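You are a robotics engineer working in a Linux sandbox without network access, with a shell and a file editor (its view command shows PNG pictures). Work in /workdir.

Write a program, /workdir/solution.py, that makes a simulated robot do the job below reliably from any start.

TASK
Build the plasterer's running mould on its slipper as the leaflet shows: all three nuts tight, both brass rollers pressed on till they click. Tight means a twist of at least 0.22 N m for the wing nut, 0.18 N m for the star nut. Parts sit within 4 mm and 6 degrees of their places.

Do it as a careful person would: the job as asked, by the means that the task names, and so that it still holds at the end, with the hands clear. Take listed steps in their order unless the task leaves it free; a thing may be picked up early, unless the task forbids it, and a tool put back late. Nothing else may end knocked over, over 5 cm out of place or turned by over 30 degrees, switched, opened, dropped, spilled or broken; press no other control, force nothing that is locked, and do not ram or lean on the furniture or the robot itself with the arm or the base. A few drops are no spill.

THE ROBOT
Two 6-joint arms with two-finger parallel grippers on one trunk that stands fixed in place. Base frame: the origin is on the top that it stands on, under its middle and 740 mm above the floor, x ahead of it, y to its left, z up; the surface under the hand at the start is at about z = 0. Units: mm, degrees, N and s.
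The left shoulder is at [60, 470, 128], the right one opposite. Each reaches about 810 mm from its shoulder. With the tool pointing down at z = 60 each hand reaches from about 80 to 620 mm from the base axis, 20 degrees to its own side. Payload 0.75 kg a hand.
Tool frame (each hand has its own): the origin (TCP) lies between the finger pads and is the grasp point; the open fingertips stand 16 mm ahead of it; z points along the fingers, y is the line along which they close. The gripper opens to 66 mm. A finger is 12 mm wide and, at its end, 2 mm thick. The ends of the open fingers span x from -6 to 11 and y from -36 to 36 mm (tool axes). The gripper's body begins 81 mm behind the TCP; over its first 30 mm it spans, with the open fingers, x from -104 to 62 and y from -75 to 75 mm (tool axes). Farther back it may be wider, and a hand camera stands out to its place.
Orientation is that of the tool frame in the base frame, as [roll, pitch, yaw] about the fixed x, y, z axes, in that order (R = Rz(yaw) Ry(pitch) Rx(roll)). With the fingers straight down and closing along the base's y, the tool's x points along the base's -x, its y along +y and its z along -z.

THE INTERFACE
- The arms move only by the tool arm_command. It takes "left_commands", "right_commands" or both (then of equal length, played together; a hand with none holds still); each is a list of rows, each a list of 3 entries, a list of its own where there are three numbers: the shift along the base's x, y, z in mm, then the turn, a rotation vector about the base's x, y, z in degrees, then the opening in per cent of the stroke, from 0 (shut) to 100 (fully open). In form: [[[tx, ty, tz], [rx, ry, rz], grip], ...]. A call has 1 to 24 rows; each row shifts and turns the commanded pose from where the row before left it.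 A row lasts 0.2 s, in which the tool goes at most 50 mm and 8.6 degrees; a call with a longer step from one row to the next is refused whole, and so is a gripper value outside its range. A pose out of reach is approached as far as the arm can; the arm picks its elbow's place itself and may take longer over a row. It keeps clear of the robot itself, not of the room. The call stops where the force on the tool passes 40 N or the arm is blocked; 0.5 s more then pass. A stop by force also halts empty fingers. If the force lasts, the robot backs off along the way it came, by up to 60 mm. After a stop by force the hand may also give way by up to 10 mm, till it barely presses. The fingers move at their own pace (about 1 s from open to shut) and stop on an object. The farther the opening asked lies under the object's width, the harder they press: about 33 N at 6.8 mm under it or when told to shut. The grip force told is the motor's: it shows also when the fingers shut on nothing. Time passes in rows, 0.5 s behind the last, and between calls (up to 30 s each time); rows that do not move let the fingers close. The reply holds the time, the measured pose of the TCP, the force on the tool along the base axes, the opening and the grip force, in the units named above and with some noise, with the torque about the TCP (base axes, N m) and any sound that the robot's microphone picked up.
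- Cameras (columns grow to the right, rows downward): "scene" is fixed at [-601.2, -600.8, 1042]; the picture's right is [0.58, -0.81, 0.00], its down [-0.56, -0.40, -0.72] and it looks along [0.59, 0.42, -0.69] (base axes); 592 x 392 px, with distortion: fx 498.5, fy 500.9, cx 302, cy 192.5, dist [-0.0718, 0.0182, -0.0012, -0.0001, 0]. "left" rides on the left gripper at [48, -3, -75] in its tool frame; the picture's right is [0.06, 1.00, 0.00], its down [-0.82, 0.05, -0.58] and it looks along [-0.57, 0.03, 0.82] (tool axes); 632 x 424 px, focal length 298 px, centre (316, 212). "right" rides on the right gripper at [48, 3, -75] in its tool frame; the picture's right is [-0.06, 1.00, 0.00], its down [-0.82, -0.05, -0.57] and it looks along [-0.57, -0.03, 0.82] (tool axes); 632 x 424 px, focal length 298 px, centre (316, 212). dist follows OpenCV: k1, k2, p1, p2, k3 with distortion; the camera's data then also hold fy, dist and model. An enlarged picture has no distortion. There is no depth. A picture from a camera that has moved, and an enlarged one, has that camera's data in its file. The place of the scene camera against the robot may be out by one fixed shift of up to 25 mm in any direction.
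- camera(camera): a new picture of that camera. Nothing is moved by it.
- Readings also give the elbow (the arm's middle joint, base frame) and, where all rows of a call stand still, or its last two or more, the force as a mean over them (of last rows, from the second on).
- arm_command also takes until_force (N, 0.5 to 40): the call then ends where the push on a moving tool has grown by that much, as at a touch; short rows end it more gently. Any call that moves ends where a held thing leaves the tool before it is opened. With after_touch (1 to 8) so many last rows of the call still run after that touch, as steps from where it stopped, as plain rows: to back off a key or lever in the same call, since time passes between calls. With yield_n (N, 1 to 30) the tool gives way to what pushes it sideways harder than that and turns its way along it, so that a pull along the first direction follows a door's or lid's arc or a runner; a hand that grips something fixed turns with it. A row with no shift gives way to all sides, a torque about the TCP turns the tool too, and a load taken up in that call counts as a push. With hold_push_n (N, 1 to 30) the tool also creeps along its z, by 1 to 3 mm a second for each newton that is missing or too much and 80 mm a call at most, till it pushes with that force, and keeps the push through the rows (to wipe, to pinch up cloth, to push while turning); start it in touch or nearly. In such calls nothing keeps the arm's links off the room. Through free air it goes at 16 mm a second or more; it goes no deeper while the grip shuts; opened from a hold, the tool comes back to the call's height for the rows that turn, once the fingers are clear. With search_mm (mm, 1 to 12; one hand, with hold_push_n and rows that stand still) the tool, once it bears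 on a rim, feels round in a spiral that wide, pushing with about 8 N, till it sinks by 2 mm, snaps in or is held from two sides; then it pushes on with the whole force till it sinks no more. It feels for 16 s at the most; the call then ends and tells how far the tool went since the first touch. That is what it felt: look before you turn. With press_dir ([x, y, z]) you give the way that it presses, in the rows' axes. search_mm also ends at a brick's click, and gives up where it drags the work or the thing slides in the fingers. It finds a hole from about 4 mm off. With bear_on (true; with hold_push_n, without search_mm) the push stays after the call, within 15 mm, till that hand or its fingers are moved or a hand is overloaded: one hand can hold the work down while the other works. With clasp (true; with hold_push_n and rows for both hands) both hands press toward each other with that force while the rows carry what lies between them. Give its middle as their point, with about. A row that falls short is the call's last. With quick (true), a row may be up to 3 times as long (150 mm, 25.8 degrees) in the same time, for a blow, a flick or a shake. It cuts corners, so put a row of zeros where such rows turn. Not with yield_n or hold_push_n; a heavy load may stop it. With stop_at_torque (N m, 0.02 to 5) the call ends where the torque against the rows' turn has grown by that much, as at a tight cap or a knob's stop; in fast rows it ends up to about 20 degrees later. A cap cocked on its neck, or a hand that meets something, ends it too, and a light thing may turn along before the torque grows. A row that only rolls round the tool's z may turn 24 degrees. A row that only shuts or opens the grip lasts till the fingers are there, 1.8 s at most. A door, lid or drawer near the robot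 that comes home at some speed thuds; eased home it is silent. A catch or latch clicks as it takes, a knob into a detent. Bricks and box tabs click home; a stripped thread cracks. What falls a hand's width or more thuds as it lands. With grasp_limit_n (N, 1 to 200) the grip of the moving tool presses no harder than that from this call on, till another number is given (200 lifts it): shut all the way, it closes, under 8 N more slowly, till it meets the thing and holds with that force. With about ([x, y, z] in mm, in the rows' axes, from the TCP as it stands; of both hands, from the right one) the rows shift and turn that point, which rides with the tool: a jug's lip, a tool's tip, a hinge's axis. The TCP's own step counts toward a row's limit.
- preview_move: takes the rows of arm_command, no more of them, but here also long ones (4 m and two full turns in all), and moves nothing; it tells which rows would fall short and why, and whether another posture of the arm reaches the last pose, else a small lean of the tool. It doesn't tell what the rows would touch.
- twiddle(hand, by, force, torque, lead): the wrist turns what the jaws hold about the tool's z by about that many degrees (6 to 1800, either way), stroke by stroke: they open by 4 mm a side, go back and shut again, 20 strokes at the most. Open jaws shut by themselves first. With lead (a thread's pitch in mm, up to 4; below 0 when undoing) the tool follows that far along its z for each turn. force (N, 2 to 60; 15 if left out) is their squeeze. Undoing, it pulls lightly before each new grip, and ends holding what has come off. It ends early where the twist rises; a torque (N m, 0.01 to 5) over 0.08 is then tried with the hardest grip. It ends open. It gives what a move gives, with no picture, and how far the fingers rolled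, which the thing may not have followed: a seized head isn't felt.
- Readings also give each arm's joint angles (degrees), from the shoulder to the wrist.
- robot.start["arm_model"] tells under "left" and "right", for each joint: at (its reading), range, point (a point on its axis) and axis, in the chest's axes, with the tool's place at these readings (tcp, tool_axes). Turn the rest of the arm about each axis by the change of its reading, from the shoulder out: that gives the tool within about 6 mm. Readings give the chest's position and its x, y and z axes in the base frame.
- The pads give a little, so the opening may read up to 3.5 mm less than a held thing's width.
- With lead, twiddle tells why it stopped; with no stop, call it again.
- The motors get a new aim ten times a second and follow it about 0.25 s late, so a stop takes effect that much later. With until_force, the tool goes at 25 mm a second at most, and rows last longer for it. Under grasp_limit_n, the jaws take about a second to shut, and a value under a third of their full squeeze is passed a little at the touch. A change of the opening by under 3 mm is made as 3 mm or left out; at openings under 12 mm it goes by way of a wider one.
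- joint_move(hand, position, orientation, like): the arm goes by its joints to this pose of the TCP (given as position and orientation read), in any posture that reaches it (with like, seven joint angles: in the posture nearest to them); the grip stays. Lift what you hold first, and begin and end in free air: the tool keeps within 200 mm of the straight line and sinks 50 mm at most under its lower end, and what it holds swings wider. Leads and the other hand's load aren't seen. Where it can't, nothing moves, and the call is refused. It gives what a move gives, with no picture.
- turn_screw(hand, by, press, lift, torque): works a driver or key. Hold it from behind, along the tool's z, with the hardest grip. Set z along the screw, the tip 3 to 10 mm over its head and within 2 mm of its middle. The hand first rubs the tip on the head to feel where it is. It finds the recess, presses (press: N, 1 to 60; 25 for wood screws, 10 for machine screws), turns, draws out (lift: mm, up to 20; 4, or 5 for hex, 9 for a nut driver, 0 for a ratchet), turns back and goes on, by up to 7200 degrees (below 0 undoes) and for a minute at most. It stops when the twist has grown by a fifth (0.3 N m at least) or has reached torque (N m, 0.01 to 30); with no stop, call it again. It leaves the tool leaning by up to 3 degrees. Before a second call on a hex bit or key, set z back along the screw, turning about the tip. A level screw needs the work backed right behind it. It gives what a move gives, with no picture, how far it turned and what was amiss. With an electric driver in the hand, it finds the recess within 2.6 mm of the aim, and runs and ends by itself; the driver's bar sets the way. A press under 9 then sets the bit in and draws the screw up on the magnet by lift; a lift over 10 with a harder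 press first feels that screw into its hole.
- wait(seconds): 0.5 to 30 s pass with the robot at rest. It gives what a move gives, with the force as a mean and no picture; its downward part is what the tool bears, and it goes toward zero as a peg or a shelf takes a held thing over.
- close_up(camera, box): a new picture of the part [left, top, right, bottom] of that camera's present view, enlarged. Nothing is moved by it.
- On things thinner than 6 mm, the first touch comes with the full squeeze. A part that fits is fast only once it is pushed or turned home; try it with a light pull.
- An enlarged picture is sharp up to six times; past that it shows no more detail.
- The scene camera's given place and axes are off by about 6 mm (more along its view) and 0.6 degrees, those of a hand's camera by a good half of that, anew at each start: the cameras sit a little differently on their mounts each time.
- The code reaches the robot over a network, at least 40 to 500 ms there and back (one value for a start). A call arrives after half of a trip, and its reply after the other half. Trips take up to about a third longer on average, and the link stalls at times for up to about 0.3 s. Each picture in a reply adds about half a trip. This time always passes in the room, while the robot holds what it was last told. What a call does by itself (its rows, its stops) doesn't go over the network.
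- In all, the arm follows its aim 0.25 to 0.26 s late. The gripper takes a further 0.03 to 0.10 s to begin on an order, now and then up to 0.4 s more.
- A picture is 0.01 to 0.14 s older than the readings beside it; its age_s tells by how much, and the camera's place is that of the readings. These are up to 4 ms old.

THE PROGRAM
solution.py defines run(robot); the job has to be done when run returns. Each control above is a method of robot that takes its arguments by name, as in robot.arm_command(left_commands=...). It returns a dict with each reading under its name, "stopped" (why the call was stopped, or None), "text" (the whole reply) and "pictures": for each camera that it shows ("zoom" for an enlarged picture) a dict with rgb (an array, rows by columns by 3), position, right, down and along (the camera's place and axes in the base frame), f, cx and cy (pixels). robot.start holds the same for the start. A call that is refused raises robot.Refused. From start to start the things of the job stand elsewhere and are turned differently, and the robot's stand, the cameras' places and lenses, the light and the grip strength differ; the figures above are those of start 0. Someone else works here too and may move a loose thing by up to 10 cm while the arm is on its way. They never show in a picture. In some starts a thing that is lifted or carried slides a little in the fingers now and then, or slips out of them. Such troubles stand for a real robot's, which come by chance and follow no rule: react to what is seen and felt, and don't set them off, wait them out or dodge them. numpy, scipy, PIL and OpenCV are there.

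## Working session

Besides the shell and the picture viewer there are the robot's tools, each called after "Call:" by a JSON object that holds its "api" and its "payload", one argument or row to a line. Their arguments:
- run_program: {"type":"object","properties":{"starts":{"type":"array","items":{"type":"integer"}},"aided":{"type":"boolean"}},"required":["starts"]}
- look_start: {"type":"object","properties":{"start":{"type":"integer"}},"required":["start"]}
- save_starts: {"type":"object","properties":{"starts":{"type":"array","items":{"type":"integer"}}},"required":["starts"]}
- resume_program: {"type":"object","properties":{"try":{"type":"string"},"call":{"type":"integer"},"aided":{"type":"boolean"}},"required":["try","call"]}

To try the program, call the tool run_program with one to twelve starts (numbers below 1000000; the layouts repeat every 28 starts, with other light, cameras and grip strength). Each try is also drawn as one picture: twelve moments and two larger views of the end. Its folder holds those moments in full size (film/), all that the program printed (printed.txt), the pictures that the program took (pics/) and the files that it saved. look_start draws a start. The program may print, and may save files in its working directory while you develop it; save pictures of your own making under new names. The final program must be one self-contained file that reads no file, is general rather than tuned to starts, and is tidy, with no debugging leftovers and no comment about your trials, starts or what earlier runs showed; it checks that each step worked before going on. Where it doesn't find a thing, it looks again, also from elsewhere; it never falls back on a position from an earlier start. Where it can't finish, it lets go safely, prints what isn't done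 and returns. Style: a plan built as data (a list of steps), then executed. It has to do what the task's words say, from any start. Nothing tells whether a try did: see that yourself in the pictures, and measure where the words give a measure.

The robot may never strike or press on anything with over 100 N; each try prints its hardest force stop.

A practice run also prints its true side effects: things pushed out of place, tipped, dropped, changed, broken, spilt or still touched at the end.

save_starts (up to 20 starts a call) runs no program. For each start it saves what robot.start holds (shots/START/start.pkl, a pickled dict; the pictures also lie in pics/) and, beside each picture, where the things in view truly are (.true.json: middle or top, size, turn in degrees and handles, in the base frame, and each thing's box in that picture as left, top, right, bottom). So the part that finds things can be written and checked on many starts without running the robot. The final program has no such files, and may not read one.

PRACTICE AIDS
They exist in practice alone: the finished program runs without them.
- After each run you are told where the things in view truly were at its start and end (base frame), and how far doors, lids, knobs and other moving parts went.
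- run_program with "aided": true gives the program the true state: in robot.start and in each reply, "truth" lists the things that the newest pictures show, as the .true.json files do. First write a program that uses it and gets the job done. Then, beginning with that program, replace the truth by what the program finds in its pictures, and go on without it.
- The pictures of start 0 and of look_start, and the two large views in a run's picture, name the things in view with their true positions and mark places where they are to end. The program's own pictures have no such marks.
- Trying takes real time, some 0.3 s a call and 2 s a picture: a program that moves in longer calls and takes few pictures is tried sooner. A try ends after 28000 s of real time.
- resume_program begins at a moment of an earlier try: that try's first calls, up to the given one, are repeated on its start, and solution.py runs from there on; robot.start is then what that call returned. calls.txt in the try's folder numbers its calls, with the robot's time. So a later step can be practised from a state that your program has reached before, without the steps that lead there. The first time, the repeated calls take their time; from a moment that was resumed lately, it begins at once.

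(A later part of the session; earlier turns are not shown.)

```bash
cd /workdir && cat src/e_arm.py src/f_cell.py
```

```text
# ---------------------------------------------------------------- an arm

class Trouble(Exception):
    """A step didn't go as planned; the things named with it have to be found anew."""

    def __init__(self, text, *lost):
        super().__init__(text)
        self.lost = lost


OPEN = 66.1
PADS, FINGERTIPS = np.array([3.15, 0.0, 10.5]), np.array([3.15, 0.0, 15.5])
JOINT_ERROR = (1.0, 1.0, 1.0, 2.5, 2.5, 2.5)
BASE_ERROR = (4.0, 3.0, 1.5)
DRIFT = np.array([0.8, 0.8, 0.8, 0.2, 0.2, 0.2])
STIFFNESS = np.array([43.0, 265.0, 227.0, 10.4, 37.0, 10.4])
MOUNT_ERROR = (3.5, 3.5, 3.5, 0.35, 0.35, 0.35)
HAND_SKIN, LINK_SKIN = skin(HAND, 12), skin(LINK, 24)
FINGER_SKIN = np.vstack([skin(finger_shape(8)[0::4], 4.5), skin(finger_shape(8), 10)])


def finger_skin(opening):
    return FINGER_SKIN + np.outer(np.sign(FINGER_SKIN[:, 1]), Y) * (opening - 8) / 2


def give(q):
    """How far each joint's aim lies off its reading by gravity, and how much more either way by friction."""
    forearm = np.sin(np.radians(q[1] + q[2]))
    sag = -np.array([0, 0.97 * np.sin(np.radians(q[1] + 31)) + 0.33 * forearm, 0.39 * forearm, 0, 0, 0])
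    return sag, np.array([0.16, 0.11 + 0.64 * abs(sag[1]), 0.48, 0.13, 0.19, 0.14])


def reading(reply, side):
    axes = Rotation.from_euler("xyz", reply[side + "_orientation"], degrees=True).as_matrix()
    return pose(reply[side + "_position"], axes)


class Arm:
    """An arm: where it truly is for its readings, and how to get it somewhere in spite of its friction."""

    def __init__(self, cell, side):
        self.cell, self.side, self.belief = cell, side, cell.belief
        self.sign = 1 if side == "left" else -1
        self.shoulder = np.array([60.0, 470.0 * self.sign, 128.0])
        self.errors = np.zeros(15)
        self.slots = self.belief.enrol(self, np.r_[JOINT_ERROR, BASE_ERROR, DRIFT])
        start = cell.robot.start
        self.read = reading(start, side)
        self.q = inverse(self.shoulder, self.read)
        self.aim = inverse(self.shoulder, pose(self.read[:3, 3] + 5 * Z, downward(0)))
        self.doubt = np.full(6, 0.05)
        self.opening = self.grip = OPEN
        self.load, self.clamp, self.short = None, 0.0, False
        self.fingers = Body(self.belief, "fingers", finger_shape(OPEN))
        self.fingers.put(self, self.pose, np.zeros(6))
        self.view = Picture(start["pictures"][side])
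        self.mount = inv(self.read) @ self.view.told
        self.camera = Body(self.belief, "camera", [])
        self.camera.put(self, self.pose @ self.mount, MOUNT_ERROR)

    def chain(self, q):
        T, points, axes = forward(self.shoulder + self.errors[6:9], q + self.errors[:6])
        return T @ nudge(self.errors[9:]), points, axes

    @property
    def pose(self):
        return self.chain(self.q)[0]

    def joints(self, T):
        """The readings at which the tool truly has this pose."""
        return inverse(self.shoulder + self.errors[6:9], T @ inv(nudge(self.errors[9:]))) - self.errors[:6]

    def rows(self):
        T, points, axes = self.chain(self.q)
        rows = np.zeros((6, len(self.belief.cov)))
        rows[:, self.slots] = np.c_[np.radians(np.c_[np.cross(points, axes), axes].T), np.eye(6)[:, :3], twists(T)]
        return rows

    def correct(self, step):
        self.errors += step

    def links(self, q):
        """The poses of the tool, the forearm and the upper arm."""
        T, points, axes = self.chain(q)
        poses = [T]
        for a, b in ((points[2], points[3]), (points[1], points[2])):
            poses.append(pose(a, np.c_[unit(b - a), axes[1], np.cross(unit(b - a), axes[1])]))
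        return poses

    def spare(self, q, opening):
        """How far the hand stays outside the zone that the robot keeps clear round its own shoulder."""
        T = forward(self.shoulder, q)[0]
        if norm(T[:2, 3] - self.shoulder[:2]) > 330:
            return 100.0
        points = at(T, np.vstack([finger_skin(opening), HAND_SKIN]))
        out = np.linalg.norm(points[:, :2] - self.shoulder[:2], axis=1)
        return float(np.hypot(out, 1.33 * (points[:, 2] - 47).clip(0)).min() - 109)

    def pivot(self):
        """An upright frame between the pads, with its y the way they close."""
        return flat(*at(self.pose, PADS), heading_of(self.pose))

    def shapes(self):
        tool, forearm, upper = self.links(self.q)
        return [(self.fingers.solids, tool), (HAND, tool), (LINK, forearm), (LINK, upper)]

    def note(self, read, opening=None):
        """Take a new reading. What was learnt of the error near the last pose fades with the way gone."""
        step = step_of(inv(self.read) @ read)
        keep = np.exp(-norm(step[:3]) / 500 - norm(step[3:]) / 150)
        drift = slice(self.slots.stop - 6, self.slots.stop)
        self.errors[9:] *= keep
        self.belief.cov[drift] *= keep
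        self.belief.cov[:, drift] *= keep
        self.belief.cov[drift, drift] += np.diag(DRIFT ** 2 * (1 - keep ** 2))
        self.read, self.q = read, inverse(self.shoulder, read)
        if opening is not None and opening != self.opening:
            self.opening, self.fingers.solids = opening, finger_shape(opening)

    def snap(self, box=None):
        robot = self.cell.robot
        reply = robot.camera(camera=self.side) if box is None else robot.close_up(camera=self.side, box=box)
        picture = Picture(reply["pictures"][self.side if box is None else "zoom"])
        self.note(picture.told @ inv(self.mount))
        return picture

    def send(self, rows, **options):
        """Play (shift, turn) rows at the present grip; gives the last reply."""
        share = float(np.clip(100 * self.grip / OPEN, 0, 100))
        rows = [[[float(v) for v in shift], [float(v) for v in spin], share] for shift, spin in rows]
        for done in range(0, len(rows), 24):
            reply = self.cell.call("arm_command", **{self.side + "_commands": rows[done:done + 24]}, **options)
            if reply["stopped"]:
                break
        self.short = "out of reach" in reply["text"]
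        for arm in self.cell.arms if reply["stopped"] else [self] * self.short:
            arm.aim, arm.doubt = arm.q + give(arm.q)[0] * (not reply["stopped"]), np.full(6, 0.5)
        if self.load is not None and (self.opening < 0.6 * self.clamp - 1 or "left the tool" in str(reply["stopped"])):
            thing, self.load = self.load, None
            raise Trouble("the %s slipped out of the fingers" % thing.name, thing)
        return reply

    def pause(self, rows=1, **options):
        return self.send([(np.zeros(3), np.zeros(3))] * rows, **options)

    def set_grip(self, width, **options):
        self.grip = width
        return self.pause(**options)

    def strain(self, force, point):
        """The degrees by which each joint's aim has to lead for a force at a point of the tool's frame."""
        T, points, axes = self.chain(self.q)
        return np.degrees(np.cross(axes, at(T, point) - points) @ force / 1000 / STIFFNESS)

    def follow(self, path, pace=30.0, free=True, push=np.zeros(6), **options):
        """Go through joint readings, leading each joint by its sag, its friction and a push.
        A free move shows where the robot's aim really lies."""
        last, aims, way = self.q, [self.aim], np.zeros(6)
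        for q in path:
            going = np.abs(q - last) > 0.05
            way = np.where(going, np.sign(q - last), way)
            last = np.where(going, q, last)
            sag, play = give(q)
            aims.append(q + sag + way * (play - 0.04) + push)
        poses = [forward(self.shoulder, aims[0])[0]]
        for a, b in zip(aims, aims[1:]):
            count = int(np.abs(b - a).max() > 0.005)
            new = []
            while count:
                new = [forward(self.shoulder, a + (b - a) * k / count)[0] for k in range(1, count + 1)]
                steps = np.array([step_of(inv(A) @ B) for A, B in zip(poses[-1:] + new, new)])
                excess = max(np.linalg.norm(steps[:, :3], axis=1).max() / pace, np.linalg.norm(steps[:, 3:], axis=1).max() / 8.3)
                if excess <= 1:
                    break
                count = int(count * excess) + 1
            poses += new
        self.aim = aims[-1]
        before = poses[max(len(poses) - 2, 0)]
        easing = (0.55, 0.87) if norm(before[:3, 3] - poses[-1][:3, 3]) > 14 else ()
        poses = (poses[:-1] or poses) + [blend(before, poses[-1], share) for share in easing] + poses[-1:]
        reply = self.send([(B[:3, 3] - A[:3, 3], turn_of(B[:3, :3] @ A[:3, :3].T)) for A, B in zip(poses, poses[1:])], **options)
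        self.doubt += 0.001 + 0.0003 * np.abs(aims[-1] - aims[0]).max()
        if free and not reply["stopped"] and not self.short:
            miss = self.q - path[-1]
            gain = self.doubt / (self.doubt + 0.035) * ((way != 0) | (np.abs(miss) > 0.15))
            self.aim = self.aim + gain * np.clip(miss, -2, 2)
            self.doubt = self.doubt * (1 - gain) + 0.1 * miss ** 2 * (np.abs(miss) > 0.5)
        return reply

    def bear(self, force, point=FINGERTIPS):
        """Push with a force from where the hand stands; with none, it stands easy."""
        lead = self.strain(np.array(force, float), point)
        lead += np.clip(4 * lead, -1, 1) * give(self.q)[1]
        return self.follow([self.q], free=False, push=lead)

    def roll(self, by, rate=23.0, **options):
        """Turn the hand round its own axis by the last joint alone."""
        count, axis = int(abs(by) / rate) + 1, forward(self.shoulder, self.aim)[0][:3, 2]
        self.aim = self.aim + np.eye(6)[5] * by
        return self.send([(np.zeros(3), axis * by / count)] * count, **options)

    def straight(self, T, spacing=8.0):
        """Joint readings along the straight way to a pose."""
        start = self.pose
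        step = step_of(inv(start) @ T)
        count = int(max(norm(step[:3]) / spacing, norm(step[3:]) / 6)) + 1
        return [np.clip(self.joints(blend(start, T, k / count)), JOINT_LOW, JOINT_HIGH) for k in range(1, count + 1)]

    def line(self, T, pace=12.0, **options):
        return self.follow(self.straight(T, 0.8 * pace), pace + 8, **options)

    def settle(self, T, within=0.8, point=(0, 0, 8), tries=8):
        """Ease a point of the tool's frame to where the pose has it; tells whether it got there."""
        for left in range(tries, -1, -1):
            miss = at(T, point) - at(self.pose, point)
            if norm(miss * (1, 1, 0.6)) < within and norm(turn_of(T[:3, :3] @ self.pose[:3, :3].T)) < 0.5 + within:
                return True
            if left:
                self.line(T)
        return False


# ---------------------------------------------------------------- the work cell

SHAPES = {"slipper": slipper_shape(), "stock": stock_shape(), "template": template_shape(), "brace": brace_shape(),
          "washer": washer_shape(), "wing nut": wing_shape(), "star nut": star_shape(), "roller": roller_shape(),
          "tray": tray_shape(), "socket": socket_shape(), "hanger": hanger_shape(), "leaflet": leaflet_shape()}
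SKINS = {kind: skin(solids, 30 if kind == "leaflet" else 7) for kind, solids in SHAPES.items()}
PAIRED = ("brace", "washer", "wing nut", "roller")
SIZE_ERROR = 0.4
EXTENTS = {kind: np.median(np.ptp(points, axis=0)) for kind, points in SKINS.items()}
BOUNDS_AHEAD, BOUNDS_ASIDE, ELBOW_ASIDE = 616.0, 646.0, 621.0
TRUNK = (trunk_shape(), np.eye(4))


class Cell:
    """The robot among the things: looking at them, and moving between them without touching any."""

    def __init__(self, robot):
        self.robot, self.belief, self.rng = robot, Belief(), np.random.default_rng(0)
        self.left, self.right = self.arms = Arm(self, "left"), Arm(self, "right")
        self.things = [Body(self.belief, kind, solids) for kind, solids in SHAPES.items()
                       for _ in range(2 if kind in PAIRED else 1)]
        for arm in self.arms:
            self.fit(arm.view, arm, arm.fingers)

    def all(self, kind):
        return [thing for thing in self.things if thing.name == kind]

    def one(self, kind):
        return self.all(kind)[0]

    def other(self, arm):
        return self.right if arm is self.left else self.left

    def call(self, control, **arguments):
        reply = getattr(self.robot, control)(**arguments)
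        for arm in self.arms:
            arm.note(reading(reply, arm.side), reply[arm.side + "_opening"])
        return reply

    def around(self, arm, *skip):
        """The shapes of all that is in an arm's way."""
        return ([thing.shape for thing in self.things if thing.known and thing not in skip]
                + self.other(arm).shapes() + [TRUNK])

    def landmarks(self, thing):
        """The larger things near a thing, which show where a camera is."""
        return [body for body in self.things if body.name in ("slipper", "tray", "stock", "brace")
                and body is not thing and body.known and not isinstance(body.parent, Arm)
                and norm(body.pose[:3, 3] - thing.pose[:3, 3]) < 200]

    # ---- looking

    def backdrop(self, arm, thing):
        """All else that an arm's camera sees besides a thing."""
        return self.around(arm, thing) + ([] if thing is arm.fingers else [arm.fingers.shape])

    def measure(self, picture, arm, thing, slack=0.0, hint=0.0, more=()):
        """Match a thing, and more solids with it, in a picture.
        A slack is covariance that widens the search, a hint is information that narrows it."""
        sight = at(inv(thing.pose), arm.camera.pose[:3, 3]) * SIZE_ERROR / EXTENTS.get(thing.name, 400)
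        spread = self.belief.spread(thing, arm.camera) + slack
        spread[:3, :3] += np.outer(sight, sight)
        narrowed = np.linalg.inv(np.linalg.inv(spread) + hint)
        body = thing.solids + list(more), thing.pose
        return match(picture, arm.camera.pose, body, self.backdrop(arm, thing), narrowed, self.rng), spread

    def fit(self, picture, arm, thing, slack=None):
        """Learn a thing's pose from a picture. True if it is seen, False if it is missed, None if it is out of sight.
        With a slack it is also looked for that much farther off. A load shows the same each time, so it is learnt only twice."""
        found, spread = self.measure(picture, arm, thing)
        if found is None or found.count < 15:
            return None
        surprise = found.step @ np.linalg.solve(spread, found.step)
        good = found.quality >= 0.6 and surprise < min(6 + found.count / 8, 20)
        if slack is not None and (not good or found.quality < 0.8):
            frame = arm.pivot() if thing is arm.load else None
            wider, wide = self.measure(picture, arm, thing, thing.doubt(slack, frame))
            if (wider is not None and wider.count >= 15 and wider.quality >= 0.6
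                    and wider.quality * wider.count > (1.15 if good else 0.9) * found.quality * found.count):
                thing.loosen(slack, frame)
                found, spread, good = wider, wide, True
        if good and (thing is not arm.load or thing.looks < 2):
            self.belief.learn(thing, arm.camera, spread, found)
            thing.looks += 1
        return good

    def frame(self, arm, points):
        """The box of a hand camera's view round some points; None where enlarging would gain little."""
        p = at(inv(arm.camera.pose), points)
        size = arm.view.size.astype(float)
        pixels = arm.view.project(arm.camera.pose, points)[0]
        share = max((np.ptp(pixels, axis=0) / size).max() * 1.25, arm.view.f / np.median(p[:, 2]) / 5.5, 1 / 6)
        if share > 0.8 or p[:, 2].min() < 20:
            return None
        middle = np.clip((pixels.min(0) + pixels.max(0)) / 2, size * share / 2, size * (1 - share / 2))
        return [int(v) for v in np.r_[middle - size * share / 2, middle + size * share / 2]]

    def look(self, arm, things, points=None, slacks={}):
        """Take a picture, enlarged round the points if given, and fit the things in it: the sure and plain ones first."""
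        picture = arm.snap(None if points is None else self.frame(arm, points))

        def rank(thing):
            return thing in slacks, -len(Outline(picture, arm.camera.pose, thing.shape, self.backdrop(arm, thing), 12).points)

        things = sorted((thing for thing in things if thing.known), key=rank)
        return {thing: self.fit(picture, arm, thing, slacks.get(thing)) for thing in things}

    # ---- keeping clear

    def room(self, arm, path, obstacles, opening=None, load=None, within=25.0, floor=0.0):
        """The least gaps that an arm keeps along joint readings: of fingers and load, of the rest, and to its shoulder."""
        opening = arm.opening if opening is None else opening
        tips = np.vstack([finger_skin(opening)] + ([] if load is None else [load]))
        poses = [arm.links(q) for q in path]
        groups = (np.vstack([at(p[0], tips) for p in poses]),
                  np.vstack([at(p[0], HAND_SKIN) for p in poses] + [at(p[1], LINK_SKIN) for p in poses]))
        fingers, rest = (min(gaps(points, obstacles, within).min(), points[:, 2].min() - floor) for points in groups)
        swing, lift = np.radians(np.array(path)[:, :2].T)
        elbow = arm.shoulder[1] + UPPER_ARM[2] * np.sin(lift) * np.sin(swing)
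        walls = min(BOUNDS_AHEAD - groups[1][:, 0].max(), BOUNDS_ASIDE - np.abs(groups[1][:, 1]).max(), ELBOW_ASIDE - np.abs(elbow).max())
        return np.array([fingers, min(rest, walls), 9 + min(arm.spare(q, opening) for q in path)])

    def sweep(self, arm, a, b):
        count = int(np.abs((b - a) * (9, 9, 6, 5, 5, 2)).sum() / 14) + 2
        return np.linspace(a, b, count)

    def raised(self, arm, q):
        """Ways of getting higher from a posture: straight up, or by the shoulder alone."""
        T, ways = arm.chain(q)[0], [(0.0, q)]
        for rise in (25, 50, 80, 115, 155, 200, 260):
            up = arm.joints(moved(T, Z * rise))
            if joint_room(up) > -0.1 and np.abs(up - q).max() < 75:
                ways.append((rise, up))
            swung = q - np.eye(6)[1] * np.degrees(rise / max(norm(T[:2, 3] - arm.shoulder[:2]), 200))
            if joint_room(swung) > -0.1:
                ways.append((1.3 * rise + 10, swung))
        return ways

    def route(self, arm, goal):
        """Joint readings that lead to the goal clear of everything, as low as can be; None if there are none."""
        obstacles = self.around(arm, arm.load)
        load = None if arm.load is None else at(arm.load.local, SKINS[arm.load.name])
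        start = np.clip(arm.q, JOINT_LOW, JOINT_HIGH)
        wanted = np.array([14.0, 16.0, 20.0])
        ends = [np.minimum(self.room(arm, [q], obstacles, load=load) - 1.5, wanted) for q in (start, goal)]
        known = {}

        def clear(a, b, least):
            key = (a.tobytes(), b.tobytes(), least.tobytes())
            if key not in known:
                steps = self.sweep(arm, a, b)
                known[key] = all((self.room(arm, steps[k::4], obstacles, load=load, within=16) >= least).all()
                                 for k in (2, 0, 1, 3) if len(steps) > k)
            return known[key]

        pairs = sorted(((ra + rb, a, b) for ra, a in self.raised(arm, start) for rb, b in self.raised(arm, goal)),
                       key=lambda pair: pair[0])
        for margin in (wanted, 0.4 * wanted):
            for rise, a, b in pairs:
                least = np.minimum(margin, np.minimum(ends[0] if a is start else margin, ends[1] if b is goal else margin))
                if norm((b - a) * (9, 9, 6, 5, 5, 2)) > 90:
                    least = np.maximum(least, 0.6 * margin)
                if clear(start, a, np.minimum(ends[0], margin)) and clear(b, goal, np.minimum(ends[1], margin)) and clear(a, b, least):
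                    return [a, b, goal]
        for _ in range(150):
            _, a, b = pairs[self.rng.integers(len(pairs))]
            via = np.clip((a + b) / 2 + self.rng.normal(size=6) * (15, 15, 20, 25, 25, 25) - (0, 12, 0, 0, 0, 0), JOINT_LOW, JOINT_HIGH)
            least = np.minimum(0.5 * wanted, np.minimum(*ends))
            if all(clear(p, q, least) for p, q in ((start, a), (b, goal), (a, via), (via, b))):
                return [a, via, b, goal]
        return None

    def travel(self, arm, T):
        goal = np.clip(arm.joints(T), JOINT_LOW, JOINT_HIGH)
        path = self.route(arm, goal)
        if path is None and not self.parked(self.other(arm)):
            self.park(self.other(arm))
            path = self.route(arm, goal)
        if path is None:
            raise Trouble("the %s arm has no clear way" % arm.side)
        reply = arm.follow(path)
        if reply["stopped"] or norm(arm.pose[:3, 3] - T[:3, 3]) > 25:
            near = [thing for thing in self.things if thing.name in PAIRED + ("star nut",) and thing.known
                    and thing.parent is None and norm((thing.pose - arm.pose)[:3, 3]) < 150]
            raise Trouble("the %s arm was held up on its way" % arm.side, *near)

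    def home(self, arm):
        return pose((330, 400 * arm.sign, 300), downward(-30 * arm.sign))

    def parked(self, arm):
        return norm(arm.pose[:3, 3] - self.home(arm)[:3, 3]) < 40

    def park(self, arm):
        if not self.parked(arm):
            path = self.route(arm, arm.joints(self.home(arm)))
            if path is None:
                raise Trouble("the %s arm can't get out of the way" % arm.side)
            arm.follow(path)

    def reaches(self, arm, T, margin=1.5):
        """Whether the robot itself finds a pose clear of its own body, with a margin to spare."""
        q = arm.joints(T)
        if arm.spare(q, arm.opening) > 16.5 + margin:
            return True
        sag, play = give(q)
        aim = q + sag + play * np.sign(q - arm.joints(moved(T, Z * 5)))
        poses = [forward(arm.shoulder, a)[0] for a in np.linspace(arm.aim, aim, 5)]
        poses[-1] = moved(poses[-1], unit((arm.shoulder - poses[-1][:3, 3]) * (1, 1, 0)) * margin)
        rows = [[[float(v) for v in B[:3, 3] - A[:3, 3]], [float(v) for v in turn_of(B[:3, :3] @ A[:3, :3].T)], 100.0]
                for A, B in zip(poses, poses[1:])]
        return "4" not in self.robot.preview_move(**{arm.side + "_commands": rows})["text"].split("(")[0]

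    def viewpoints(self, arm, points, distance, slopes=(25, 40, 55, 70, 85), liking=lambda ray: 0.0):
        """Tool poses from which a hand's camera sees some points, the best first."""
        points = np.atleast_2d(points)
        middle, obstacles, rated = points.mean(0), self.around(arm, arm.load), []
        for heading in range(0, 360, 15):
            for slope in slopes:
                ray = turn(Z * heading) @ turn(Y * slope) @ X
                for far in (distance, 1.3 * distance):
                    for axes, cost in ((downward(heading, slope - 55), 0.0), (downward(heading + 180, 125 - slope), 0.3)):
                        T = pose(middle - far * ray - axes @ arm.camera.local[:3, 3], axes)
                        q = arm.joints(T)
                        if joint_room(q) > 1 and q[2] > 30 and T[2, 3] > 35:
                            cost += far / distance + np.abs(q - arm.q).max() / 300 + abs(q[3]) / 150 - liking(ray)
                            rated.append((cost, len(rated), T, q))
        best = []
        for cost, _, T, q in sorted(rated)[:90]:
            eye = at(T, arm.camera.local[:3, 3])
            depth = cast(obstacles + [(arm.fingers.solids, T)], eye, unit(points - eye))[0]
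            hidden = (depth < np.linalg.norm(points - eye, axis=1) - 14).mean()
            if hidden < 0.7 and self.room(arm, [q], obstacles).min() >= 20:
                best.append((cost + 4 * hidden, len(best), T))
            if len(best) >= 12:
                break
        return [T for _, _, T in sorted(best)]

    def go_and_see(self, arm, points, distance, **wishes):
        for T in self.viewpoints(arm, points, distance, **wishes)[:4]:
            if self.route(arm, arm.joints(T)) is not None and self.reaches(arm, T):
                self.travel(arm, T)
                arm.pause(2)
                return True
        return False
```

```bash
cd /workdir && cat src/f_scout.py
```

```text
# ---------------------------------------------------------------- finding things

# Mean and scatter of the tints by which stuffs are told apart at first sight, and the stuffs that look alike.
HUES = {BENCH: ((0.16, -0.28, 5.1), (0.05, 0.08, 0.3)), WOOD: ((0.42, -0.36, 4.6), (0.09, 0.1, 0.45)),
        STEEL: ((0.04, -0.07, 5.0), (0.08, 0.09, 0.45)), GREEN: ((-0.14, -0.18, 4.6), (0.06, 0.07, 0.6)),
        BRASS: ((0.27, -0.85, 4.8), (0.2, 0.3, 0.6)), BLACK: ((0.06, -0.05, 3.7), (0.07, 0.08, 0.6))}
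ALIKE = np.array([BENCH, WOOD, WOOD, STEEL, STEEL, GREEN, BRASS, BLACK, BLACK, BLACK, STEEL, STEEL])
LOOKS = {"slipper": (WOOD,), "tray": (GREEN,), "leaflet": (STEEL,), "stock": (WOOD, GREEN), "template": (STEEL, GREEN),
         "brace": (WOOD,), "star nut": (BLACK, STEEL), "roller": (BRASS,), "washer": (STEEL,), "wing nut": (STEEL,)}
HOLDERS = {"stock": ("socket", 22.0), "template": ("hanger", 14.0)}
SYMMETRY = {"washer": 10, "roller": 10, "wing nut": 180, "star nut": 60}
PEGS = np.array([(-28.0, 40.0, 18.0), (-28.0, -40.0, 18.0)])
WORKSPACE = np.array([(-70.0, -520.0), (550.0, 520.0)])
MIRRORING, ROUND = ("washer", "wing nut"), ("washer", "roller")
GLOSS = {"washer": 1.0, "wing nut": 1.0, "roller": 0.55}
FACING = ("slipper", "tray", "leaflet")
# Poses of the left hand, above all things, to look round from: x, y, z, heading and lean. The right one's mirror them.
FIRST_VIEWS = [(260, 280, 310, 180, -5), (270, 200, 310, -110, 0), (250, 300, 310, -35, -10)]
VIEW_RANGE = (160, 90, 310, -180, -30), (380, 340, 330, 180, 10)
SPOTS = np.array([(x, y, 10.0) for x in range(-50, 441, 20) for y in range(-420, 421, 20)])
ANYWHERE = (150, 150, 0.1, 0.05, 0.05, 40)


def in_workspace(points):
    return ((points[..., :2] > WORKSPACE[0]) & (points[..., :2] < WORKSPACE[1])).all(-1)


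def allowed(kind, places, headings):
    """Whether a thing may stand so: within the robot's workspace, and the large ones facing it."""
    return in_workspace(places) & (np.abs(wrap(headings)) < (60 if kind in FACING else 181))


def over(body, points):
    """Whether points are over the board that a tray or slipper is."""
    return (np.abs(at(inv(body.pose), points))[..., :2] < body.solids[0].high[:2]).all(-1)


def likeness(tint, stuffs):
    """For each pixel, the chance that it shows one of these stuffs."""
    odds = {stuff: (1 + (((tint - mean) / scatter) ** 2).sum(-1) / 8) ** -5.5 / np.prod(scatter)
            for stuff, (mean, scatter) in HUES.items()}
    return sum(odds[stuff] for stuff in stuffs) / sum(odds.values())


def strangeness(tint, expected):
    """For each pixel, how unlike it is to the others that should show the same stuff; 0 to 1."""
    usual = np.zeros_like(tint)
    for stuff in np.unique(expected):
        usual[expected == stuff] = np.median(tint[expected == stuff], 0)
    return 1 - np.exp(-(((tint - usual) / (0.12, 0.12, 0.55)) ** 2).sum(-1))


def spread_out(points, count):
    """So many of some points, each as far as can be from those before."""
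    chosen, far = [], np.linalg.norm(points - points.mean(0), axis=1)
    for _ in range(count):
        chosen.append(points[far.argmax()])
        far = np.minimum(far if len(chosen) > 1 else np.inf, np.linalg.norm(points - chosen[-1], axis=1))
    return np.array(chosen)


def pins_down(found):
    """Whether a match leaves a thing no way to slide on its support."""
    planar = found.weight[np.ix_((0, 1, 5), (0, 1, 5))] + np.diag((1e-4, 1e-4, 1e-2))
    return np.linalg.eigvalsh(np.linalg.inv(planar)[:2, :2]).max() < 0.7 ** 2


class Scout:
    """Finding the things whose places aren't known."""

    def __init__(self, cell):
        self.cell, self.credit = cell, dict.fromkeys(cell.things, 0)
        self.chances = {thing: np.ones(len(SPOTS)) for thing in cell.things}

    def missing(self, kinds=LOOKS):
        return [thing for kind in kinds for thing in self.cell.all(kind) if not thing.placed]

    def sought(self):
        """The missing things that can be looked for: small ones only once all that they may lie on is known."""
        return [thing for thing in self.missing() if thing.name not in SYMMETRY or len(self.supports(thing.name)) == 2]

    def odds(self, thing):
        """How likely a missing thing is to be at each spot."""
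        tray, odds = self.cell.one("tray"), self.chances[thing]
        if thing.name in MIRRORING and tray.known:
            odds = odds * (1 + 100 * over(tray, SPOTS))
        return odds / odds.sum()

    def supports(self, kind):
        return [body for body in map(self.cell.one, ("tray", "slipper")) if body.known and kind in SYMMETRY]

    def stances(self, kind, places):
        """The poses in which a thing rests at some (x, y, heading). A washer may sit on a peg or lean against it."""
        T = np.tile(np.eye(4), (len(places), 1, 1))
        T[:, :3, :3] = Rotation.from_rotvec(places[:, 2:] * Z, degrees=True).as_matrix()
        T[:, :2, 3], T[:, 2, 3] = places[:, :2], HOLDERS.get(kind, (None, 0.0))[1]
        for body in self.supports(kind):
            T[over(body, T[:, :3, 3]), 2, 3] = body.solids[0].high[2]
            for peg in at(body.pose, PEGS) if (kind, body.name) == ("washer", "tray") else ():
                away = (T[:, :3, 3] - peg) * (1, 1, 0)
                far = np.linalg.norm(away, axis=1)
                leans = far < 17.6
                tilt = np.interp(far[leans], (11.5, 13.5, 15.1, 17.6), (38, 33, 30, 26.4))
                T[leans, :3, :3] = Rotation.from_rotvec(np.cross(Z, unit(away[leans])) * tilt[:, None], degrees=True).as_matrix()
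                T[leans, :3, 3] += unit(away[leans]) * (11.5 - far[leans, None]).clip(0) + np.outer(11.25 * np.sin(np.radians(tilt)), Z)
                T[far < 6] = pose(peg)
        return T

    def propose(self, picture, arm, kind, stride=3):
        """Poses in which a thing would best account for colours that nothing known accounts for: (score, pose)."""
        cell, camera, rng = self.cell, arm.camera.pose, self.cell.rng
        grid = np.stack(np.meshgrid(*(np.arange(1, n, stride) for n in picture.size)), -1)
        rays = picture.rays(camera, grid.reshape(-1, 2))
        depth, _, stuff, _ = cast(cell.around(arm) + [arm.fingers.shape], camera[:3, 3], rays)
        robot = cv2.dilate(np.uint8(stuff == ROBOT).reshape(grid.shape[:2]), np.ones((5, 5))).ravel() > 0
        tint, explained = tints(picture.smooth[1::stride, 1::stride]).reshape(-1, 3), np.isin(ALIKE[stuff], LOOKS[kind]) | robot
        own = 0 if kind in MIRRORING else np.clip(1.6 * likeness(tint, LOOKS[kind]) - 0.1, 0, 1)
        own = np.minimum(own + GLOSS.get(kind, 0) * strangeness(tint, stuff), 1)
        ground = picture.on_level(camera, grid.reshape(-1, 2), 0)
        explained |= (stuff == BENCH) & ~in_workspace(ground)
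        value, own = (2 * own - 1) * ~explained, own * np.where(explained, 0.3, 1.0)
        holder, foot = HOLDERS.get(kind, (None, 0.0))
        points = SKINS[kind] if holder is None else np.vstack([SKINS[kind], SKINS[holder]])
        points, size = spread_out(points, 60), np.ptp(points, axis=0).max()
        points += unit(points.mean(0) - points) * min(size / 25, 5)
        circle = np.array([turn(Z * a)[:2, 0] for a in range(0, 360, 20)])

        def rate(places):
            T = self.stances(kind, places)
            pixels, far = picture.project(camera, points @ T[:, :3, :3].transpose(0, 2, 1) + T[:, None, :3, 3])
            middle = pixels.mean(1, keepdims=True)
            halo = middle + 1.3 * np.abs(pixels - middle).max((1, 2), keepdims=True) * circle
            within, round_it = ((p.clip(0, picture.size - 3) / stride).astype(int) @ (1, grid.shape[1]) for p in (pixels, halo))
            shown = picture.holds(pixels) * (far < depth[within] + 8) * (far > 20)
            score = (value[within] * shown).mean(1) - own[round_it].mean(1) * (1.0 if size < 60 else 0.3)
            return score * allowed(kind, places, places[:, 2]) * (shown.mean(1) > (0.25 if kind == "leaflet" else 0.4))

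        seeds = np.flatnonzero((value > 0.3) & (rays[:, 2] < -0.15))
        if not len(seeds):
            return []
        seeds, headings = rng.choice(seeds, 40000), rng.uniform(-180, 180, 40000)
        offsets = Rotation.from_rotvec(np.outer(headings, Z), degrees=True).apply(rng.choice(points, len(seeds)))
        heights = offsets[:, 2] + foot + 8 * (kind in SYMMETRY) * rng.random(len(seeds))
        spots = camera[:3, 3] + rays[seeds] * ((heights - camera[2, 3]) / rays[seeds, 2])[:, None] - offsets
        places = np.c_[spots[:, :2], headings]
        places = places[allowed(kind, places, headings)][:5000]
        if not len(places):
            return []
        places = places[np.argsort(-rate(places))]
        bins = np.floor(places / (size / 3, size / 3, 360 if kind in SYMMETRY else 45))
        places = places[np.sort(np.unique(bins, axis=0, return_index=True)[1])[:60]]
        for reach in (1.0, 0.7, 0.5, 0.3, 0.2, 0.1):
            trials = places[:, None] + rng.normal(size=(len(places), 16, 3)) * (size / 8, size / 8, 20) * reach
            trials[:, 0] = places
            scores = rate(trials.reshape(-1, 3)).reshape(-1, 16)
            places = trials[np.arange(len(places)), scores.argmax(1)]
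        best, solid = [], [body.shape for body in cell.things if body.known] + [TRUNK]
        for score, T in sorted(zip(scores.max(1), self.stances(kind, places)), key=lambda pair: -pair[0]):
            like = [U for _, U in best if norm(T[:3, 3] - U[:3, 3]) < size / 4
                    and abs(wrap(heading_of(T) - heading_of(U), SYMMETRY.get(kind, 360))) < 35]
            if score > 0.05 and not like and (gaps(at(T, points), solid, 1) < -2).mean() < 0.15:
                best.append((score, T))
        return best

    def suppose(self, thing, T):
        """Note a thing as standing somewhere near this pose, in its holder if it has one."""
        if thing.name in HOLDERS:
            holder = self.cell.one(HOLDERS[thing.name][0])
            holder.put(None, T, ANYWHERE)
            thing.put(holder, T, (0.7, 0.7, 0.5, 0.5, 0.5, 0.7))
        elif tilt_of(T) > 5:
            thing.put(None, T, (150, 150, 1, 3, 3, 1), pose(T[:3, 3]))
        else:
            thing.put(None, T, ANYWHERE[:5] + (0.5,) if thing.name in ROUND else ANYWHERE)

    def try_at(self, picture, arm, thing, T):
        """Match a thing near a pose without noting anything; gives the pose tried last, the match and its spread."""
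        size = np.ptp(SKINS[thing.name], axis=0).max()
        for narrow in (1.0, 0.4):
            self.suppose(thing, T)
            ray = unit(at(inv(T), arm.camera.pose[:3, 3]))
            hint = block_diag((np.eye(3) - np.outer(ray, ray)) / (2 + size / 25) ** 2, np.diag((0, 0, (15 if size < 60 else 7) ** -2.0)))
            found, spread = self.cell.measure(picture, arm, thing, hint=hint / narrow ** 2, more=thing.parent.solids if thing.parent else ())
            for body in [thing.parent] * (thing.name in HOLDERS) + [thing]:
                body.lose()
            if narrow < 1 or found is None or found.quality < 0.4 or found.count < 30:
                return T, found, spread
            seen = picture.project(arm.camera.pose, at(T, found.step[:3]))[0]
            place = np.r_[picture.on_level(arm.camera.pose, seen, T[2, 3])[:2], heading_of(T @ nudge(found.step))]
            T = self.stances(thing.name, place[None])[0]

    def spot(self, picture, arm, thing):
        """Look for a thing in a picture and note it if it is clearly there. Gives the (score, pose) that looked likely."""
        def apart(T):
            return all(norm((T - twin.pose)[:3, 3]) > 16 for twin in self.cell.all(thing.name) if twin.known)

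        likely = [(score, T) for score, T in self.propose(picture, arm, thing.name) if apart(T)]
        likely = [(score, T) for score, T in likely[:6] if score > 0.5 * likely[0][0]]
        tried = []
        for score, T in likely:
            T, found, spread = self.try_at(picture, arm, thing, T)
            log('   spot', thing.name, 'score %.2f' % score, step_of(T), found and 'q %.2f n %d' % (found.quality, found.count), found and found.step)
            telling = found is not None and found.count >= (35 if thing.name in SYMMETRY else 80) and pins_down(found)
            if telling and apart(T @ nudge(found.step)) and allowed(thing.name, T[:2, 3], heading_of(T)):
                tried.append((found.quality - 2 / found.count, len(tried), T, found, spread))
        if tried:
            quality, _, T, found, spread = max(tried)
            rivals = [other + 0.12 for other, _, U, _, _ in tried if thing.name not in PAIRED + tuple(SYMMETRY)
                      and abs(wrap(heading_of(U) - heading_of(T))) > 35]
            if quality > max([0.6 if thing.name == "tray" else 0.7] + rivals):
                self.suppose(thing, T)
                self.cell.belief.learn(thing, arm.camera, spread, found)
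                self.credit[thing] = 0
                log('   FOUND', thing.name, step_of(thing.pose))
        return likely

    def shown(self, arm, T, picture):
        """For each spot, the chance that a thing there is made out in such a picture from this tool pose."""
        camera = T @ arm.camera.local
        pixels, depth = picture.project(camera, SPOTS)
        away = SPOTS - camera[:3, 3]
        far = np.linalg.norm(away, axis=1)
        bodies = [thing.shape for thing in self.cell.things if thing.known] + [TRUNK, (arm.fingers.solids, T)]
        clear = cast(bodies, camera[:3, 3], unit(away))[0] > far - 30
        return picture.holds(pixels, 25) * (depth > 20) * clear * np.minimum(0.6 * picture.f / far, 0.8)

    def search(self, picture, arm):
        """Fit the known things in a picture, drop those that it belies, and look for the missing ones.
        Gives the places, the likeliest first, where a small one may be."""
        for thing in [thing for kind in LOOKS for thing in self.cell.all(kind) if thing.known]:
            self.credit[thing] += {True: 2, None: 0, False: -1}[self.cell.fit(picture, arm, thing)]
            if self.credit[thing] < -1 and thing.parent is not self.cell.one("slipper") and thing is not arm.load:
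                self.lose(thing)
        hints, missed = [], set()
        for thing in self.missing():
            if thing.name not in missed and thing in self.sought():
                likely = self.spot(picture, arm, thing)
                if not thing.known:
                    missed.add(thing.name)
                    nearness = [np.linalg.norm(SPOTS - T[:3, 3], axis=1) < 30 for _, T in likely]
                    hints += [(score * self.odds(thing)[near].sum(), T[:3, 3]) for (score, T), near in zip(likely, nearness)
                              if thing.name in SYMMETRY and score > (0.15 if thing.name == "roller" else 0.3)]
        shown = self.shown(arm, arm.pose, picture)
        for thing in self.missing(missed):
            self.chances[thing] *= 1 - shown
        return [place for _, place in sorted(hints, key=lambda hint: -hint[0])]

    def lose(self, thing):
        """Note that a thing isn't where it was, though likely not far off."""
        log('LOST', thing.name, step_of(thing.pose))
        self.chances[thing] = 1 + 200 * np.exp(-(np.linalg.norm((SPOTS - thing.pose[:3, 3])[:, :2], axis=1) / 90) ** 2)
        thing.lose()

    def scan(self, arm, T):
        """Search a hand's whole view from a pose, and enlarged parts of it where small things may be."""
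        cell, tray, enlarged = self.cell, self.cell.one("tray"), []
        cell.park(cell.other(arm))
        if arm.load is None and arm.grip < OPEN:
            arm.set_grip(OPEN)
        cell.travel(arm, T)
        arm.pause(2)
        picture = arm.snap()
        hints = self.search(picture, arm)
        if tray.known and self.missing(MIRRORING):
            hints.insert(0, tray.pose[:3, 3])
        for place in hints:
            wanted = any(thing.name in SYMMETRY for thing in self.sought()) and len(enlarged) < 3
            shown = picture.holds(picture.project(arm.camera.pose, place)[0], 10)
            if wanted and shown and all(norm(place - other) > 55 for other in enlarged):
                enlarged.append(place)
                self.search(arm.snap(cell.frame(arm, place + np.vstack([np.eye(3), -np.eye(3)]) * (70, 70, 20))), arm)

    @staticmethod
    def view(arm, x, y, z, heading, lean):
        return pose((x, y * arm.sign, z), downward(heading * arm.sign, lean))

    def find(self, kinds=LOOKS, views=14):
        """Look round, each time from where the most is to be hoped for, till no thing of these kinds is missing."""
        cell = self.cell
        for _ in range(views):
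            if not self.missing(kinds):
                break
            odds = sum(self.odds(thing) for thing in self.sought())
            poses = [(arm, self.view(arm, *view)) for arm in cell.arms for view in cell.rng.uniform(*VIEW_RANGE, (30, 5))]
            poses = [(arm, T) for arm, T in poses if joint_room(arm.joints(T)) > 3]
            self.scan(*max(poses, key=lambda view: odds @ self.shown(*view, view[0].view) * (0.8 if cell.parked(view[0]) else 1)))

    def survey(self):
        """Find all things, from several sides even if fewer would do, since that also shows the arms' errors."""
        cell = self.cell
        for arm in cell.arms:
            arm.line(moved(arm.pose, Z * max(310 - arm.pose[2, 3], 0)), 25)
        for arm in (cell.right, cell.left):
            for view in FIRST_VIEWS:
                self.scan(arm, self.view(arm, *view))
        self.find()
```

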